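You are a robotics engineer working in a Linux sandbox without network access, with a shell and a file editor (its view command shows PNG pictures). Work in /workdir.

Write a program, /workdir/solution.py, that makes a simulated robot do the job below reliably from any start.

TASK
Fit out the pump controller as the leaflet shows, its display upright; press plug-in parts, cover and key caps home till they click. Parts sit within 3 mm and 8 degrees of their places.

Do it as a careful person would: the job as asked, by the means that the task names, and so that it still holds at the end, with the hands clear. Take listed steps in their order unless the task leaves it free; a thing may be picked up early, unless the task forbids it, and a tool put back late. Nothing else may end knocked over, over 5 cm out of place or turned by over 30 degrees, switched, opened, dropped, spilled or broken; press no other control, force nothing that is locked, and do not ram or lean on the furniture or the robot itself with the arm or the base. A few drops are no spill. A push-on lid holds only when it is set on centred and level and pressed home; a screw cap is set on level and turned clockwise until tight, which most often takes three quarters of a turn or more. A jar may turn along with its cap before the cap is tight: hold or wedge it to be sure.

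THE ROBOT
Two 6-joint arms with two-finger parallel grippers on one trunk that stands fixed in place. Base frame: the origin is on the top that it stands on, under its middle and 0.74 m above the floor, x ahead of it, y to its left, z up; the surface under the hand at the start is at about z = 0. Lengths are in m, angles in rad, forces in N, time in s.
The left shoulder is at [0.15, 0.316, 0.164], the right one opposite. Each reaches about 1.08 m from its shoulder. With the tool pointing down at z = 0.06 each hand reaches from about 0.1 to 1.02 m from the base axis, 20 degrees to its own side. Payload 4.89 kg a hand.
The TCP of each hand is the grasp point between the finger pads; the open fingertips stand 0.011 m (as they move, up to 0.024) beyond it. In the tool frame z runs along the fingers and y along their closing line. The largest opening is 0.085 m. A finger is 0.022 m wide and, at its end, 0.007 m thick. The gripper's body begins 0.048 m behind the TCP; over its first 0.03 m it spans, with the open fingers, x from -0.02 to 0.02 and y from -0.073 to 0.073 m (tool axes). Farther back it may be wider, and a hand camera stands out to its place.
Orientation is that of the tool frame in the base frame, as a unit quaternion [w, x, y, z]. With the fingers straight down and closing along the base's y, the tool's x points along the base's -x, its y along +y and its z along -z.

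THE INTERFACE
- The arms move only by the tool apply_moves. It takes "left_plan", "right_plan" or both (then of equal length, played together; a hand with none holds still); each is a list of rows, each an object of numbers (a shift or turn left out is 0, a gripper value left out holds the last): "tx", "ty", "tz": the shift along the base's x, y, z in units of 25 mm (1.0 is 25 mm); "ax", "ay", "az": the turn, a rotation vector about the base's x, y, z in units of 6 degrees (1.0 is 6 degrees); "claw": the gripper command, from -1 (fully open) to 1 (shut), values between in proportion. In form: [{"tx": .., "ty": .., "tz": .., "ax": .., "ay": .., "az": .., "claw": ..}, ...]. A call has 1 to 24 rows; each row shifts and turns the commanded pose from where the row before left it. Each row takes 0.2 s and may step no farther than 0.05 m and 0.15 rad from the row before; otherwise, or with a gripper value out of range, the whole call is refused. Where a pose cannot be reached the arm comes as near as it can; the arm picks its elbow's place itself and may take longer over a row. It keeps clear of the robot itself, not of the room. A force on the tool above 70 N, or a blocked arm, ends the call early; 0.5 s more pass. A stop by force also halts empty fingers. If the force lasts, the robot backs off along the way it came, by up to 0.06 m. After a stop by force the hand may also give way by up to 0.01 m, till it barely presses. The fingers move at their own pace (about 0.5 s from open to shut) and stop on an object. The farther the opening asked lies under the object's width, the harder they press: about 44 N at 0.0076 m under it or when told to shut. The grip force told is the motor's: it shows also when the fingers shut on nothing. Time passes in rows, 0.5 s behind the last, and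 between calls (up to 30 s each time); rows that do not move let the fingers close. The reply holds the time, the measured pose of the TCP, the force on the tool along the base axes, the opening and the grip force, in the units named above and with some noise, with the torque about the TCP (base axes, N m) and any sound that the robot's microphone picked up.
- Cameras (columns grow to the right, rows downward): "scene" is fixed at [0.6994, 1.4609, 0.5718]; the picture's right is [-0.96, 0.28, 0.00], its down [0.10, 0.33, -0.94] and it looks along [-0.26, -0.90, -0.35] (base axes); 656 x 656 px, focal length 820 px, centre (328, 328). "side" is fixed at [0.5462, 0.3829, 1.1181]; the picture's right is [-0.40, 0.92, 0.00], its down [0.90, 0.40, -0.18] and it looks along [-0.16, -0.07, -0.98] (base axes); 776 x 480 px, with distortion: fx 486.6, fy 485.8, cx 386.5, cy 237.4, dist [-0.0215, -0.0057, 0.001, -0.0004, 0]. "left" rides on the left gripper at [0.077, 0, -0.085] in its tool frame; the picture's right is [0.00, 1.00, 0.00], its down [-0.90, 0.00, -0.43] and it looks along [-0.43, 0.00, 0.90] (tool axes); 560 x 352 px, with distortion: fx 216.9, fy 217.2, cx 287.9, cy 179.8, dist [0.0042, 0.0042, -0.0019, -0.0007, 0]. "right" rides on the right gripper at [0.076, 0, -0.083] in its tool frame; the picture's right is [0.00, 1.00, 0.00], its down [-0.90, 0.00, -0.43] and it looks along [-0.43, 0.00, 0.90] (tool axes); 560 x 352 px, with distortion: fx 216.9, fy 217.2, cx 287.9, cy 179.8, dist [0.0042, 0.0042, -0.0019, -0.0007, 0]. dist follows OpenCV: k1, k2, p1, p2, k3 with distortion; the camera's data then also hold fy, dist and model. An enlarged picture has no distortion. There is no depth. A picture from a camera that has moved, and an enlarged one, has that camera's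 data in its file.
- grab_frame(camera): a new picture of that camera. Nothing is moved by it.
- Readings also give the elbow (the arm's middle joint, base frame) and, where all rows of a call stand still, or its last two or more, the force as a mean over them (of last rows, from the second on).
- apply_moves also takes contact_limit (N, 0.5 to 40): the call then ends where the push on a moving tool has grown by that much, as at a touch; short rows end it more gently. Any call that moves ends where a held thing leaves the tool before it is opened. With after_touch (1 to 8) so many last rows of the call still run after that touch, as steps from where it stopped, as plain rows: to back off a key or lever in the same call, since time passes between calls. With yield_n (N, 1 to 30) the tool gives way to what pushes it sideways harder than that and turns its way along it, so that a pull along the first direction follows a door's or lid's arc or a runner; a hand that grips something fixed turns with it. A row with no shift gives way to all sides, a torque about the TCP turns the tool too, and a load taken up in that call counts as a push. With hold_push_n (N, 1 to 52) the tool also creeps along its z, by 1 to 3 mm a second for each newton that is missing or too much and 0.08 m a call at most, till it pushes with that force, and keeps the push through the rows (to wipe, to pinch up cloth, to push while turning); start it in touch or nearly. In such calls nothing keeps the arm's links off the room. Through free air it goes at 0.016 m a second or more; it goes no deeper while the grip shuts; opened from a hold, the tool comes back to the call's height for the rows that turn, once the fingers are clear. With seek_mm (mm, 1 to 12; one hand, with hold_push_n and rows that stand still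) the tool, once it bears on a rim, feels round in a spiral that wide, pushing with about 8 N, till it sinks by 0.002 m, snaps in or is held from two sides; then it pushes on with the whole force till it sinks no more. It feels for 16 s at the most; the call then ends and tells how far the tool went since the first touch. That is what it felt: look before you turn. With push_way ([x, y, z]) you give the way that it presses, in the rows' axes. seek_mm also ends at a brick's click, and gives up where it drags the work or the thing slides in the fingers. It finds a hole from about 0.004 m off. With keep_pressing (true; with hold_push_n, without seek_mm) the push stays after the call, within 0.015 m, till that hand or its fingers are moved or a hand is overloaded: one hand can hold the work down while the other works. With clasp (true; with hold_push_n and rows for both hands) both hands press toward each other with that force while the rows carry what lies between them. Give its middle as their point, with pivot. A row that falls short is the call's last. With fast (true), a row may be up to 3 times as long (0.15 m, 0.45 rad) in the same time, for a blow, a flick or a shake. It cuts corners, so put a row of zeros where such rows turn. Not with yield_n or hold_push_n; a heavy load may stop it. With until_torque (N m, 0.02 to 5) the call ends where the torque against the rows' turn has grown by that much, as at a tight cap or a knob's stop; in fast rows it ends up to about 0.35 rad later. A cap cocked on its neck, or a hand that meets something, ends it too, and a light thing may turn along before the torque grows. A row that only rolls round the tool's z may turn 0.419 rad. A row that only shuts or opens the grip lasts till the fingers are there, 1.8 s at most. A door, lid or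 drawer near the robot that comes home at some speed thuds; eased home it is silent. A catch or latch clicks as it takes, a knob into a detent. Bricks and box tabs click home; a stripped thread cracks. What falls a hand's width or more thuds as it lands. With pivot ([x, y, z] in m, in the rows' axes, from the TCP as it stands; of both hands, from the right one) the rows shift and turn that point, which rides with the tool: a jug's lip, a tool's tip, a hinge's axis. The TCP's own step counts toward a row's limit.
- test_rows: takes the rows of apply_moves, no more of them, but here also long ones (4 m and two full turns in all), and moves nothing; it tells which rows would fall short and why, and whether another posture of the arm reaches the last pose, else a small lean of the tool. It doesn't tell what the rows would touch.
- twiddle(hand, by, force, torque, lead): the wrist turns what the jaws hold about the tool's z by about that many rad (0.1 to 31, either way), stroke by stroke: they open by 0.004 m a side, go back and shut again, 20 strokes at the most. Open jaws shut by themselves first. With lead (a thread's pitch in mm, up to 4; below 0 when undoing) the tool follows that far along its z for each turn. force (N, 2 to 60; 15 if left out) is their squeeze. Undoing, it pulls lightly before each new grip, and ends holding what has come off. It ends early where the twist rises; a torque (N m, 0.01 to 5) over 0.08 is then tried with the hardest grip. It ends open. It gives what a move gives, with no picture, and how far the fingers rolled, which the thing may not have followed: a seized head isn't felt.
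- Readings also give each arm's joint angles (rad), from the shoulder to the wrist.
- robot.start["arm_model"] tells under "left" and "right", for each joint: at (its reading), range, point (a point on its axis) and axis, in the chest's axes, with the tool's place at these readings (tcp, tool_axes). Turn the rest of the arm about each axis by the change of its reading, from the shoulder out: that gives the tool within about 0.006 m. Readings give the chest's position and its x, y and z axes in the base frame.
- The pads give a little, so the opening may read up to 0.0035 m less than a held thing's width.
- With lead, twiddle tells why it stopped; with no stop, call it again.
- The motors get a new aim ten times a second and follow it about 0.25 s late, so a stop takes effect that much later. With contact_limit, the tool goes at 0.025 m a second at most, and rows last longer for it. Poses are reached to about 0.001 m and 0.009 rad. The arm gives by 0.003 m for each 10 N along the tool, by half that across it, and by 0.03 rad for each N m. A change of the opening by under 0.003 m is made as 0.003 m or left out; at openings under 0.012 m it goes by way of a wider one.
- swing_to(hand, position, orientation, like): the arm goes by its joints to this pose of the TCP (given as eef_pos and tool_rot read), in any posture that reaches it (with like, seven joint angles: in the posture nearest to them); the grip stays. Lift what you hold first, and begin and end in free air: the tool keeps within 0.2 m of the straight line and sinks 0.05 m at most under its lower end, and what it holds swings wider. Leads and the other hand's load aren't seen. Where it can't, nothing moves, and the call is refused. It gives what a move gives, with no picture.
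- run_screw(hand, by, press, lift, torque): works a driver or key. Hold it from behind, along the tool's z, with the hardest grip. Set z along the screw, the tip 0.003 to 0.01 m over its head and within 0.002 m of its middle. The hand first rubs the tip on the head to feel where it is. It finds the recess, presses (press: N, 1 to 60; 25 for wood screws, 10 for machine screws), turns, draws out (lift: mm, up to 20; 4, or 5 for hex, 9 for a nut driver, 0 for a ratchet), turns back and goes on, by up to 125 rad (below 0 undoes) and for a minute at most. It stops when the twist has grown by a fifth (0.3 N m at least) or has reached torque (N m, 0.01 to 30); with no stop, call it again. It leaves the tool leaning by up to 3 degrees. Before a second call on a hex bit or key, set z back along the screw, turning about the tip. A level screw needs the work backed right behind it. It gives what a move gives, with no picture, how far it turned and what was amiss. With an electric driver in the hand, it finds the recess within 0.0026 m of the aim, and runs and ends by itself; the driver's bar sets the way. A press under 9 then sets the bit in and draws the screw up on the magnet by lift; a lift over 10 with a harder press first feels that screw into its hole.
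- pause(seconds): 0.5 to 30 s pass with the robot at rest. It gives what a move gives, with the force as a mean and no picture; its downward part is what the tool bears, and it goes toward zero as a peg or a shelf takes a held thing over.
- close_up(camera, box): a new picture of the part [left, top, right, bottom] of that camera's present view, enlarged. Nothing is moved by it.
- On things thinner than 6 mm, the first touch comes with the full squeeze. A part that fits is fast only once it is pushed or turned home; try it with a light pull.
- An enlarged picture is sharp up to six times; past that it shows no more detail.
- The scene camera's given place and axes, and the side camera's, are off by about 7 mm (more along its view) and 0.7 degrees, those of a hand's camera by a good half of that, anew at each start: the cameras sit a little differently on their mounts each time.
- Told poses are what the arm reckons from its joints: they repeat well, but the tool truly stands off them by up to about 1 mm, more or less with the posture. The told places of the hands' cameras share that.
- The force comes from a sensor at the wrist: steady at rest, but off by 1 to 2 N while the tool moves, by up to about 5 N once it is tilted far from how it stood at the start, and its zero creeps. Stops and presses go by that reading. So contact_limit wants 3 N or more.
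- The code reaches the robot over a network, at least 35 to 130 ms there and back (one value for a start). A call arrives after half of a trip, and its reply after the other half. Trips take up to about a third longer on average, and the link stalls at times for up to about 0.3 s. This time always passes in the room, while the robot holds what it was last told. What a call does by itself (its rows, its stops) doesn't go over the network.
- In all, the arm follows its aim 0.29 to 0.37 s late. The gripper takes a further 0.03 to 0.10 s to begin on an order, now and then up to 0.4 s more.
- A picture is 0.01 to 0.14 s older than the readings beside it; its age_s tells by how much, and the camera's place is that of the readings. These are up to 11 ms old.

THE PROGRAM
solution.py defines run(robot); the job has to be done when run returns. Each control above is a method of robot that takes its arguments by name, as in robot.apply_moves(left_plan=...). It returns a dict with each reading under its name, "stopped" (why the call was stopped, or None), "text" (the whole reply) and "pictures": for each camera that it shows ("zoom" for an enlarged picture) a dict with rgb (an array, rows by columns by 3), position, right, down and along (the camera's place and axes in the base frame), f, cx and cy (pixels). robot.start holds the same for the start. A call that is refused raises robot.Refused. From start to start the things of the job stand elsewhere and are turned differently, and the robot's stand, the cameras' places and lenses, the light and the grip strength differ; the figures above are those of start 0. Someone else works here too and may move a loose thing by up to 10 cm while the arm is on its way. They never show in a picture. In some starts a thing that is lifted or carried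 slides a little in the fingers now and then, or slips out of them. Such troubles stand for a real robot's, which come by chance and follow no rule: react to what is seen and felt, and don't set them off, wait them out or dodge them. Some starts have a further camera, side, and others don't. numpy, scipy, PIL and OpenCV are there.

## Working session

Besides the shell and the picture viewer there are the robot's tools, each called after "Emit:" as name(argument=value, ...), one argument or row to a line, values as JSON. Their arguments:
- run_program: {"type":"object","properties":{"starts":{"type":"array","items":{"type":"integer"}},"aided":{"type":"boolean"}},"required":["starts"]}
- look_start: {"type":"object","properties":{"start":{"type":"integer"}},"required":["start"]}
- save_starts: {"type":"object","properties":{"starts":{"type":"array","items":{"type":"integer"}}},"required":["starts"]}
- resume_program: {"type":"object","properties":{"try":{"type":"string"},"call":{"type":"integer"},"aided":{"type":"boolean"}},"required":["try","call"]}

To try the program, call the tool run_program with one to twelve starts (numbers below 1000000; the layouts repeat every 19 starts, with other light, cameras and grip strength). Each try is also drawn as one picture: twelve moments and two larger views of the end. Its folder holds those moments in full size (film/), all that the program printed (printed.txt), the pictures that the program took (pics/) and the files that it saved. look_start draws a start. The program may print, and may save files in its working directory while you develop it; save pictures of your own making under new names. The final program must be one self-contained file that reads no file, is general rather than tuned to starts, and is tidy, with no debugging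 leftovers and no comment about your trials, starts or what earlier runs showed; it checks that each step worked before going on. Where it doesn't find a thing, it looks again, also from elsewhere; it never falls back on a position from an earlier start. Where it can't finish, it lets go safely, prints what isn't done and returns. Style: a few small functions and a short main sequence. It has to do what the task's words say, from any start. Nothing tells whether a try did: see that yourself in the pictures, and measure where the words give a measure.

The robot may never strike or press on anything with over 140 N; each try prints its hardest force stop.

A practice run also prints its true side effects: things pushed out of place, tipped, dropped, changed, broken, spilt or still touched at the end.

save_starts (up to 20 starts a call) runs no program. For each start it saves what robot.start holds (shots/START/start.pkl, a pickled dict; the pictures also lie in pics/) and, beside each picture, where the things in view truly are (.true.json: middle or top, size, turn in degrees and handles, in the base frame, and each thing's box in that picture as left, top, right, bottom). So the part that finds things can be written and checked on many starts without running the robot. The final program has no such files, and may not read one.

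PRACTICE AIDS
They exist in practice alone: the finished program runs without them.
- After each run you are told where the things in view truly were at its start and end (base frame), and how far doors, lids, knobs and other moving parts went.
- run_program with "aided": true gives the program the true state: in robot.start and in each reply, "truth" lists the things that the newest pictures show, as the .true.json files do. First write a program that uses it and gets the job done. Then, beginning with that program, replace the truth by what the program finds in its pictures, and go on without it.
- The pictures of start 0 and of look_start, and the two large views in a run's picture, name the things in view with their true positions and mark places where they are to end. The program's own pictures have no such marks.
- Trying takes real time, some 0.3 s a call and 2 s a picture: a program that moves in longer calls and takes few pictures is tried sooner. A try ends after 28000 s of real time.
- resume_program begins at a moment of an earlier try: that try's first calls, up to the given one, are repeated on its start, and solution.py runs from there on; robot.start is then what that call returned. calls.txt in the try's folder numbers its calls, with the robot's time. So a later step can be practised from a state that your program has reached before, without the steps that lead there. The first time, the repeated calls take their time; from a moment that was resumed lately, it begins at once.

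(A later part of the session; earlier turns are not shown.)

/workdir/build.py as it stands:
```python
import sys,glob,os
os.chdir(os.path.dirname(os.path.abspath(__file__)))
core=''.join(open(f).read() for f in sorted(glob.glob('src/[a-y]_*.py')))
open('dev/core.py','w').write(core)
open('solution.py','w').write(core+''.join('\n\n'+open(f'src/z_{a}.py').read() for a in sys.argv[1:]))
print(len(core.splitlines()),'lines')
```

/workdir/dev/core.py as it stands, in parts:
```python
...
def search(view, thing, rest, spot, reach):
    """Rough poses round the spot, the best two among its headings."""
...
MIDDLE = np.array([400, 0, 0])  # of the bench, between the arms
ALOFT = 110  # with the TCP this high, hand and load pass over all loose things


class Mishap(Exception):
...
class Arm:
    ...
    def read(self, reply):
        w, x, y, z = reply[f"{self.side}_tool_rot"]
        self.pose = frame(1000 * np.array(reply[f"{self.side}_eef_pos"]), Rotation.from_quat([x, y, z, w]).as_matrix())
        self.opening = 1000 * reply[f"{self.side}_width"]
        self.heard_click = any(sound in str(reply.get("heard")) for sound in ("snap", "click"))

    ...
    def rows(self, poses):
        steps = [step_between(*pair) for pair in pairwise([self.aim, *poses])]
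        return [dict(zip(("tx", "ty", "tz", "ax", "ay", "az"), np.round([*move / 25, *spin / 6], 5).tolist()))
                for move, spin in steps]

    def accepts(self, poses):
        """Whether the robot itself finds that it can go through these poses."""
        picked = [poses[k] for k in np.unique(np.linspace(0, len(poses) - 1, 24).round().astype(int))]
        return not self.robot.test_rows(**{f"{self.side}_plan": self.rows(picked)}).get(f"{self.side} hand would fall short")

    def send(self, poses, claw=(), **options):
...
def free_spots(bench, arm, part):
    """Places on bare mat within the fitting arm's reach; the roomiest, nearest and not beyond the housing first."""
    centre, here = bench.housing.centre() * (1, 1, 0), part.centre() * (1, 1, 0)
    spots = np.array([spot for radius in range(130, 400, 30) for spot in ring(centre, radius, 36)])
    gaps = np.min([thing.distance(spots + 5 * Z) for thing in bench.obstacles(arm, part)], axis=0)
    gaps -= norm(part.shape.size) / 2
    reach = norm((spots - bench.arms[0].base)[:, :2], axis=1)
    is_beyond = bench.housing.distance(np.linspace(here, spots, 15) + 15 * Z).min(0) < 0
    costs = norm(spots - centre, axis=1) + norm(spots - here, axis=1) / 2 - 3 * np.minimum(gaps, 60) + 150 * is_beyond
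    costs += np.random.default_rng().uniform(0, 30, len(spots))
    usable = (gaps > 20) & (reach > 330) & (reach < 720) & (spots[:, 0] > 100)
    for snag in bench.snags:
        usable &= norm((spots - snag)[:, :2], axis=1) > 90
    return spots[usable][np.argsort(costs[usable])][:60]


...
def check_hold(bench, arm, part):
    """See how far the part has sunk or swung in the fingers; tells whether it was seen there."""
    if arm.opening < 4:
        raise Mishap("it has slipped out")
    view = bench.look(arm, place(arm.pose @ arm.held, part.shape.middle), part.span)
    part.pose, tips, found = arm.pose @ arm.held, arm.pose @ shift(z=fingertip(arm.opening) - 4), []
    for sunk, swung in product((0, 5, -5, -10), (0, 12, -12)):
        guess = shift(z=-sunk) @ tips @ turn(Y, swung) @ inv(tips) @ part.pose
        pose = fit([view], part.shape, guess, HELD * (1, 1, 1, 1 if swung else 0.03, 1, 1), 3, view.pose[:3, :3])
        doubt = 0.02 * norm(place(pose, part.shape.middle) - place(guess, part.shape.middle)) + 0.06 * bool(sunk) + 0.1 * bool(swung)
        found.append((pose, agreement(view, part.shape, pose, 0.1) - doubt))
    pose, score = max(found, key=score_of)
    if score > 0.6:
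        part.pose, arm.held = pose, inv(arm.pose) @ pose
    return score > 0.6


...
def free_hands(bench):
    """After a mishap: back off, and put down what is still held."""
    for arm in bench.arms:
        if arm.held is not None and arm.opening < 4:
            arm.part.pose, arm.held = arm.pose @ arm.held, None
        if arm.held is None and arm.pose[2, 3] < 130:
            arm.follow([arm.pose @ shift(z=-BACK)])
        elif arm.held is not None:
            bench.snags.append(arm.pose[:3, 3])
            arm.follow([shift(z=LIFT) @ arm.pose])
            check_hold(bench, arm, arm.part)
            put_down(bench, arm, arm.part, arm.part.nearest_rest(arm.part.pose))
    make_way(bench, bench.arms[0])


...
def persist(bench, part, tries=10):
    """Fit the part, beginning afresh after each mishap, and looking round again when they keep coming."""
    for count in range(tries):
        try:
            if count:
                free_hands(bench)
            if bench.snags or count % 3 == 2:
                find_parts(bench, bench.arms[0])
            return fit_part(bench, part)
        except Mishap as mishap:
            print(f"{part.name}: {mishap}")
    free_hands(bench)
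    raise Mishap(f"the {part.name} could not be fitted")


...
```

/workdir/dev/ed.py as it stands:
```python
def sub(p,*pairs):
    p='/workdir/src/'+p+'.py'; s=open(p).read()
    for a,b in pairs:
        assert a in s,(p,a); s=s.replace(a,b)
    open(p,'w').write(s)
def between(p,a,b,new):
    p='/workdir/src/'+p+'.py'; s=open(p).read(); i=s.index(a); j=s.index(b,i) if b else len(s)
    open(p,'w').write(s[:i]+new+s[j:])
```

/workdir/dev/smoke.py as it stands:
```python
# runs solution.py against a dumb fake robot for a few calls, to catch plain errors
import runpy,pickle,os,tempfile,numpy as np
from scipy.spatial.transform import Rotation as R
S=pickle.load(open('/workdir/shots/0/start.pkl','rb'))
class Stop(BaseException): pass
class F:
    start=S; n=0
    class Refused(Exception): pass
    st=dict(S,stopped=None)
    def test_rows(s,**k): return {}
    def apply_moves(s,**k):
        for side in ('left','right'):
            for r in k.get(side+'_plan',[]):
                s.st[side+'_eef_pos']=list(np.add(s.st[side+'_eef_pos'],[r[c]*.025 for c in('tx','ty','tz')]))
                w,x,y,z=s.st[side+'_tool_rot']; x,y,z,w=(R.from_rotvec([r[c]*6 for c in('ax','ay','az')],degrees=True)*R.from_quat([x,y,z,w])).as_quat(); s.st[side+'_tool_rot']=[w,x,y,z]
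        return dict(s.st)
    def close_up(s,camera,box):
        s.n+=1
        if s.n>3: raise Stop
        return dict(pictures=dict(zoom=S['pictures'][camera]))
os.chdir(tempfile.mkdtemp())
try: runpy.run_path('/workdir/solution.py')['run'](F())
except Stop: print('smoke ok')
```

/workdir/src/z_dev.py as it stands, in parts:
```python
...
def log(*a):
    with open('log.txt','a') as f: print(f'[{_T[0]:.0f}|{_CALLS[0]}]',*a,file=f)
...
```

View /workdir/v/a.jpg

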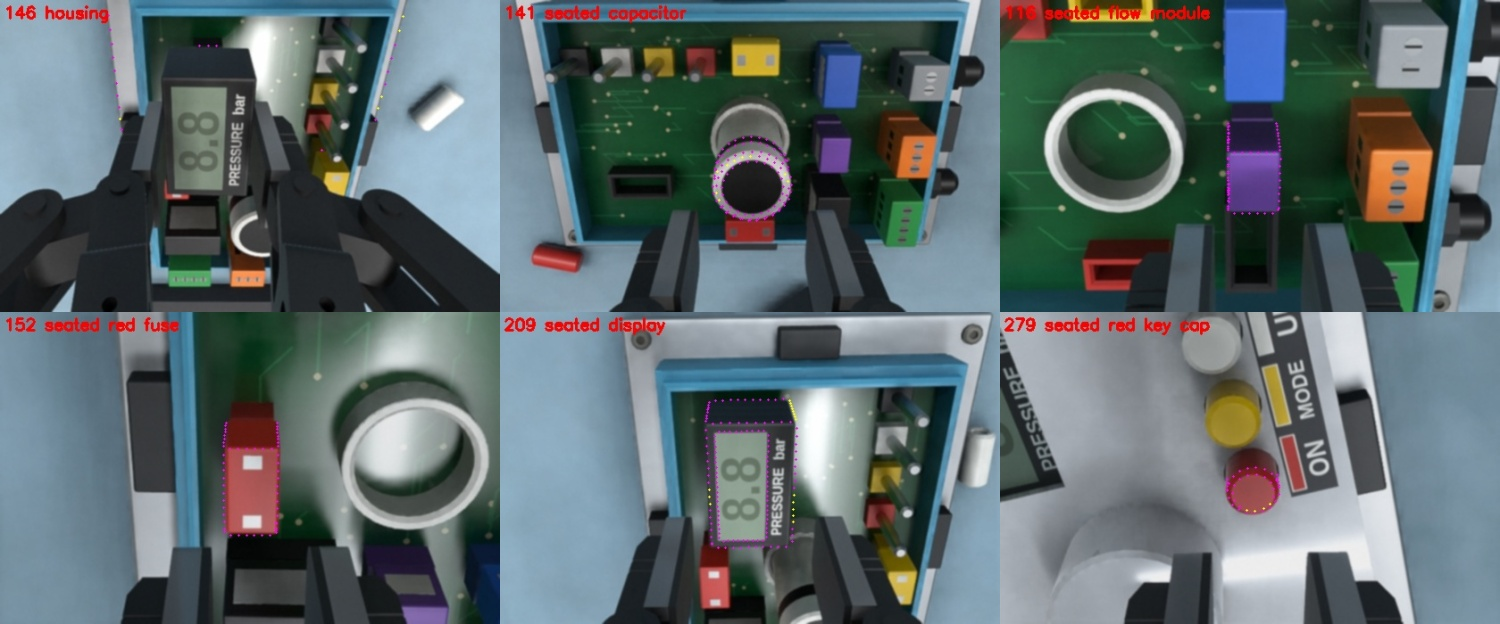

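View /workdir/runs/033_start133/film.png

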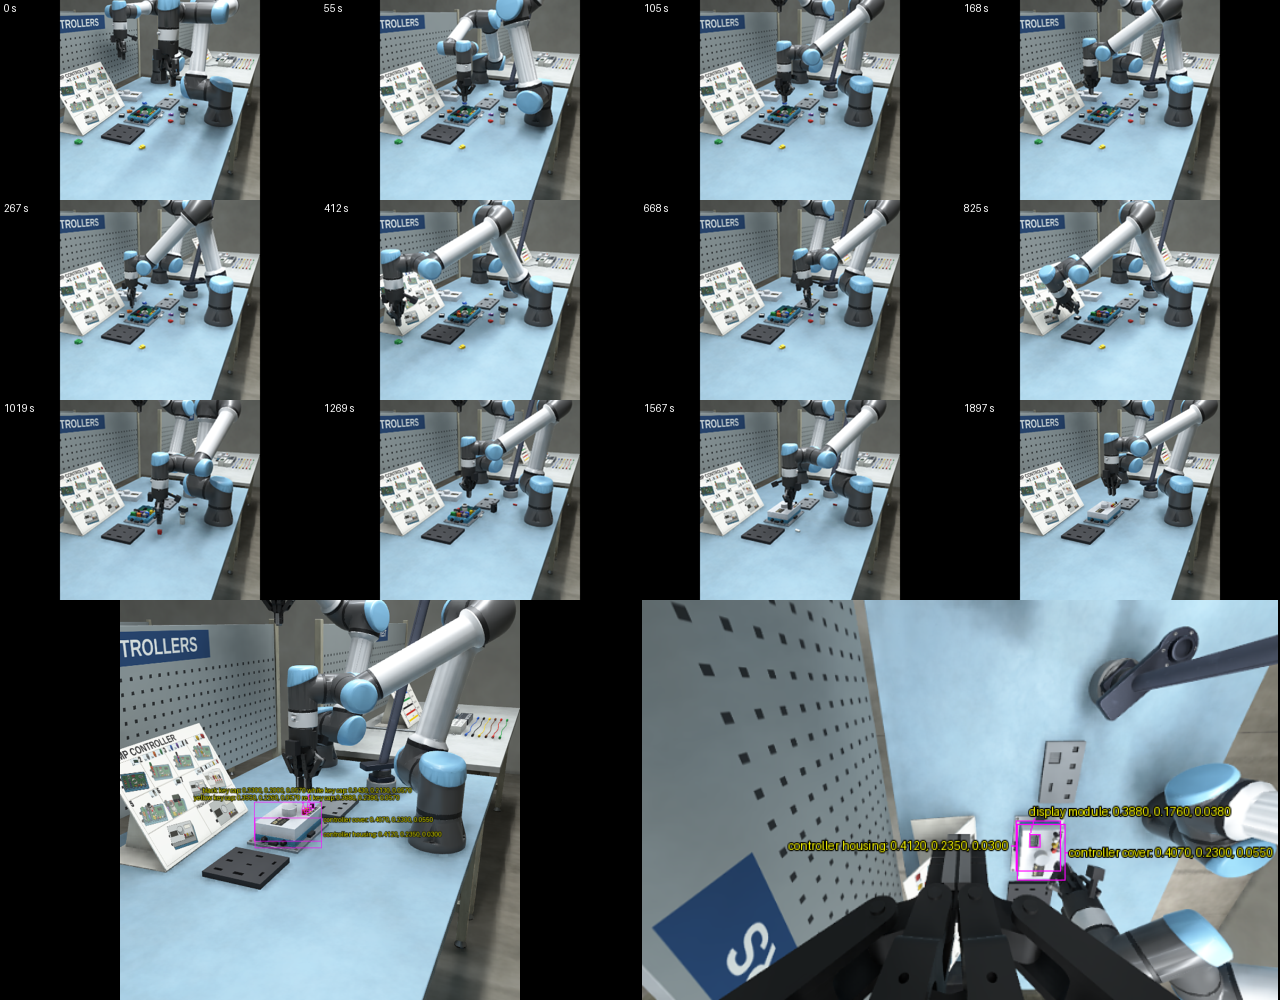

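```bash
cd /workdir && grep -v identify runs/033_start146/log.txt | awk '/DONE display/{f=1} f{print} /DONE cover/{f=0}' | cut -c1-230; grep -v identify runs/033_start146/log.txt | awk '/DONE black key/{f=1} f{print} /DONE white key/{f=0}' | cut -c1-200
```

```text
[1193|873] DONE display cpu 204
[1202|880] locate cover left True ['#214', '#215'] [0.86, 0.89] (293.6,-86.6,0.0) +z off=0.0 yaw=147.9 moved [0.1, -1.1, -0.0] [0.0, -0.0, -0.1]
[1216|891]   send {} stopped: the held thing left the tool; the commanded p heard: None F [-0.4, 0.3, -1.2] part in housing (252.8,144.5,24.6) +z off=0.2 yaw=-77.0 []
[1216|891] MISHAP in take stopped in row 2 (left hand): the held thing left the tool; the commanded pose is now the measured one
[1216|891] take cover left #216 a=0.91 seen [0.3, 0.3, -0.1] [0.0, -0.0, 0.1] width 5.2/40/52 tool (294.5,-86.1,82.9) -z off=0.5 yaw=88.2 held [-0.1, -0.0, -0.3] [0.1, 0.3, 0.2]
[1217|892] MISHAP in check_hold it has slipped out
[1221|896] wide #217 left (370.1,194.3,299.4) -z off=0.4 yaw=113.8
[1232|908] locate cover left True ['#223', '#224'] [0.9, 0.86] (297.8,-84.5,0.0) +z off=0.0 yaw=146.9 moved [0.6, -0.2, -0.0] [0.0, -0.0, 0.1]
[1251|919] take cover left #225 a=0.93 seen [-0.2, 0.0, -0.0] [0.0, 0.0, 0.0] width 40.9/40/52 tool (296.5,-81.9,83.9) -z off=0.2 yaw=116.8 held [-1.1, -0.1, 0.3] [0.2, 0.0, -0.1]
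[1255|922] hold True #226 a=0.95 slid [0.2, -0.0, 0.1] [-0.3, -0.0, -0.0] w=40.9
[1255|923] housing #227 [-0.0, -0.0, 0.0] [0.0, 0.0, -0.0]
[1263|926]   send {'contact_limit': 5} stopped:  the force on the tool changed by as much as  heard: None F [-1.0, 0.4, -1.8] part in housing (-0.1,-1.3,33.3) +z off=0.3 yaw=-0.1 []
[1274|927]   send {'hold_push_n': 33, 'seek_mm': 3} stopped:  it sank and bears again, or is held from two heard: snap F [-0.9, 0.1, 0.9] part in housing (-0.4,0.1,21.9) +z off=0.4 yaw=-0.1 [[0.0001, -0.0011, -0.0073]]
[1276|930] housing #228 [-0.1, -0.2, 0.0] [0.0, 0.0, -0.0]
[1276|931] proud #229 -0.040354298799627486 a=0.67 
[1276|931] DONE cover cpu 219
[1463|1052] DONE black key cap cpu 249
[1473|1059] locate white key cap left True ['#252', '#253'] [0.7, 0.97] (-14.6,81.5,6.0) +x off=0.0 yaw=-131.2 moved [1.5, 1.1, -0.0] [0.0, -0.0, 0.2]
[1473|1059] seating_plan white key cap left False 0.0s
[1473|1059] carrying_plan white key cap left False 27.9s
[1536|1071] locate white key cap right True ['#254', '#255'] [0.65, 0.59] (-13.8,81.5,6.0) +x off=0.0 yaw=-131.3 moved [0.8, 0.0, 0.0] [0.0, 0.0, -0.0]
[1536|1073] carrying_plan white key cap right False 38.6s
[1585|1078] shoving_plan white key cap left True 6.6s
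[1611|1088] shove white key cap left [-43.  12.] tool (-34.9,102.4,75.3) -z off=14.9 yaw=75.3 went [-44.2, 11.2, 1.5] [0.1, 0.2, 0.1]
[1620|1095] locate white key cap left False ['#256', '#257'] [0.21, 0.21] (-58.0,92.7,7.5) +x off=0.2 yaw=-131.1 moved [0.0, 0.0, 0.0] [0.0, 0.0, 0.0]
[1637|1100] wide #258 left (162.7,82.5,301.2) -z off=0.3 yaw=-12.9
[1659|1116] wide #272 left (34.6,120.5,301.3) -z off=0.3 yaw=-34.7
[1674|1125] locate white key cap left True ['#274', '#275'] [0.86, 0.87] (-39.6,106.3,6.0) +x off=0.0 yaw=-147.8 moved [22.1, 14.3, -1.6] [-1.1, -0.7, -179.2]
[1674|1125] seating_plan white key cap left False 0.0s
[1674|1127] carrying_plan white key cap left True 7.5s
[1699|1137] take white key cap left #276 a=0.95 seen [-0.1, -0.4, 0.0] [0.0, -0.0, -1.5] width 25.9/26/38 tool (-54.6,102.0,56.0) -z off=9.9 yaw=120.7 held [-0.1, -0.0, 2.0] [0.1, -0.0, -0.0]
[1706|1141] hold True #277 a=1.00 slid [-1.2, -0.1, -0.6] [-0.2, 0.0, 0.2] w=25.9
[1712|1144]   send {'contact_limit': 3} stopped:  the force on the tool changed by as much as  heard: None F [-0.3, 0.4, -0.2] part in housing (161.6,73.8,5.6) +x off=0.2 yaw=14.2 []
[1714|1146] put white key cap (310.6,26.5,5.6) +x off=0.2 yaw=-119.9
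[1722|1153] locate white key cap left True ['#278', '#279'] [0.91, 0.99] (310.2,26.8,6.0) +x off=0.0 yaw=-119.6 moved [-0.4, 0.3, 0.4] [-0.1, -0.2, 0.3]
[1722|1153] seating_plan white key cap left False 0.0s
[1741|1165] take white key cap left #280 a=0.99 seen [-0.3, -0.2, 0.0] [0.0, -0.0, -0.2] width 12.1/12/24 tool (295.6,3.5,53.7) -z off=35.1 yaw=-119.7 held [-0.9, 0.0, 0.7] [-0.1, 0.1, -0.0]
[1749|1169] hold True #281 a=0.87 slid [-0.6, 0.1, -0.3] [-0.1, 0.0, -0.1] w=12.1
[1755|1172]   send {'contact_limit': 3} stopped:  the force on the tool changed by as much as  heard: None F [-1.1, 0.1, 0.6] part in housing (174.7,77.0,-0.3) +z off=0.3 yaw=74.0 []
[1757|1174] put white key cap (303.7,14.8,-0.3) +z off=0.3 yaw=-60.1
[1765|1181] locate white key cap left True ['#282', '#283'] [0.94, 0.87] (303.9,15.1,0.0) +z off=0.0 yaw=-60.6 moved [0.1, 0.2, 0.3] [-0.1, 0.3, -0.5]
[1780|1192] take white key cap left #284 a=0.91 seen [-0.3, 0.1, 0.0] [0.0, 0.0, -0.0] width 12.4/12/24 tool (304.7,13.4,69.3) -z off=0.2 yaw=134.2 held [1.3, 0.0, -0.2] [-0.1, -0.1, -0.1]
[1784|1195] hold True #285 a=0.91 slid [0.0, 0.2, -0.0] [-0.6, 0.0, -0.0] w=12.4
[1784|1196] housing #286 [0.2, -0.0, 0.0] [0.0, 0.0, 0.1]
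[1788|1199]   send {'contact_limit': 5} stopped: the force on the tool changed by as much as w heard: None F [-0.6, 0.8, 0.0] part in housing (57.2,-32.7,57.8) +z off=0.3 yaw=164.4 []
[1792|1200]   send {'hold_push_n': 33, 'seek_mm': 3} stopped:  it sank and bears again, or is held from two heard: snap F [-1.6, 0.9, 1.7] part in housing (56.9,-33.6,39.2) +z off=0.9 yaw=164.8 [[0.00
[1794|1203] housing #287 [0.3, -0.1, 0.0] [0.0, 0.0, 0.2]
[1794|1204] proud #288 0.6953195284910194 a=0.76 
[1794|1204] DONE white key cap cpu 378
```

```bash
cd /workdir && python3 - <<'EOF'
import sys; sys.path.insert(0,'dev')
from ed import *
sub('d_arm',("""        return not self.robot.test_rows(**{f"{self.side}_plan": self.rows(picked)}).get(f"{self.side} hand would fall short")
""","""        try:
            reply = self.robot.test_rows(**{f"{self.side}_plan": self.rows(picked)})
        except self.robot.Refused:
            return False
        return not reply.get(f"{self.side} hand would fall short")
"""),
("""ALOFT = 110  # with the TCP this high, hand and load pass over all loose things
""","""ALOFT = 110  # with the TCP this high, hand and load pass over all loose things
EMPTY = 7  # fingers that are nearer together hold nothing
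"""))
sub('f_job',("    if arm.opening < 4:\n","    if arm.opening < EMPTY:\n"),("and arm.opening < 4:","and arm.opening < EMPTY:"),
("""    except Mishap as mishap:
        print(f"Stopped: {mishap}. Not done:""","""    except (Mishap, robot.Refused) as trouble:
        print(f"Stopped: {trouble}. Not done:"""),
("    costs += np.random.default_rng().uniform(0, 30, len(spots))\n","    costs += np.random.default_rng().uniform(0, 30, len(spots))  # so that a second try goes elsewhere\n"))
EOF
python3 build.py dev && python3 dev/smoke.py; awk 'length>125' dev/core.py | wc -l; awk 'length>120' dev/core.py | wc -l; python3 -m pyflakes dev/core.py 2>&1 | head; cat dev/drops.py | head -30
```

```text
1560 lines
end 0.0 14 2
smoke ok
10
22
python3.13: No module named pyflakes
import glob,re,sys
for f in sorted(glob.glob('runs/02[0-9]_start*/log.txt')+glob.glob('runs/01[78]_start*/log.txt')):
    if len(sys.argv)>1 and int(f[5:8])<int(sys.argv[1]): continue
    L=open(f).read().splitlines()
    for i,l in enumerate(L):
        if '  send' in l and 'left the tool' in l or '  send' in l and 'thing left' in l or ('  send' in l and 'eft the' in l):
            prev=[x for x in L[:i] if ' take ' in x and 'MISHAP' not in x]; 
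            nxt=[x for x in L[i:] if ' locate ' in x and 'True' in x]
            m=re.search(r'part in housing (\(.*?\))',l); t0=float(l[1:].split('|')[0])
            tk=re.search(r'take (.*?) (left|right).*width (\S+).*off=(\S+)',prev[-1]); n=re.search(r'\] (\(.*?\) .. off=\S+)',nxt[0])
            print(f[5:-8],tk.group(1),tk.group(3),'lean',tk.group(4),'at',m and m.group(1),'->',n.group(1),f"{float(nxt[0][1:].split('|')[0])-t0:.0f}s")
```

```bash
cd /workdir && cat > dev/drops2.py <<'EOF'
import glob,re,sys
import numpy as np
R=[];n=0
for f in sorted(glob.glob('runs/0[2-9][0-9]_start*/log.txt')):
    run=int(f[5:8])
    if run in (21,23,25,26,27,28,30,31,32) or run<20: continue
    L=open(f).read().splitlines(); n+=1
    for i,l in enumerate(L):
        if '  send' in l and 'thing left' in l:
            m=re.search(r'part in housing \((.*?)\)',l)
            if not m: continue
            p=np.array(m.group(1).split(','),float); where=re.search(r'MISHAP in (\w+)',L[i+1]); t0=float(l[1:].split('|')[0])
            nxt=[x for x in L[i:] if ' locate ' in x and 'True' in x]
            tk=re.search(r'locate (.*?) (left|right)',nxt[0]) if nxt else None
            R.append((f[5:-8],where and where.group(1),p,tk and tk.group(1),nxt and float(nxt[0][1:].split('|')[0])-t0))
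print(n,'starts',len(R),'slips')
import collections; print(collections.Counter(r[1] for r in R))
for r in R:
    if abs(r[2][0])<115 and abs(r[2][1])<85 or r[4]>80: print(r)
EOF
python3 dev/drops2.py
```

```text
51 starts 55 slips
Counter({'put_down': 40, None: 10, 'take': 5})
('020_start16', None, array([ -8.3,  53.7, 124.8]), 'yellow key cap', 25.0)
('024_start105', None, array([-109.9,  -55.2,   70.7]), 'orange plug', 23.0)
('024_start112', None, array([ 25.3,  34.6, 120.9]), 'white key cap', 57.0)
('033_start133', 'put_down', array([  81. , -132.4,   74.9]), 'display', 92.0)
('033_start134', 'put_down', array([-91. , 130.5,  82.6]), 'white key cap', 117.0)
('033_start134', None, array([ 87.5, -40. ,  73.8]), 'black key cap', 26.0)
('033_start137', 'put_down', array([46.8, 46.2, 85.5]), 'black key cap', 52.0)
('033_start153', 'put_down', array([-94.8, 151. ,  88.7]), 'white key cap', 96.0)
```

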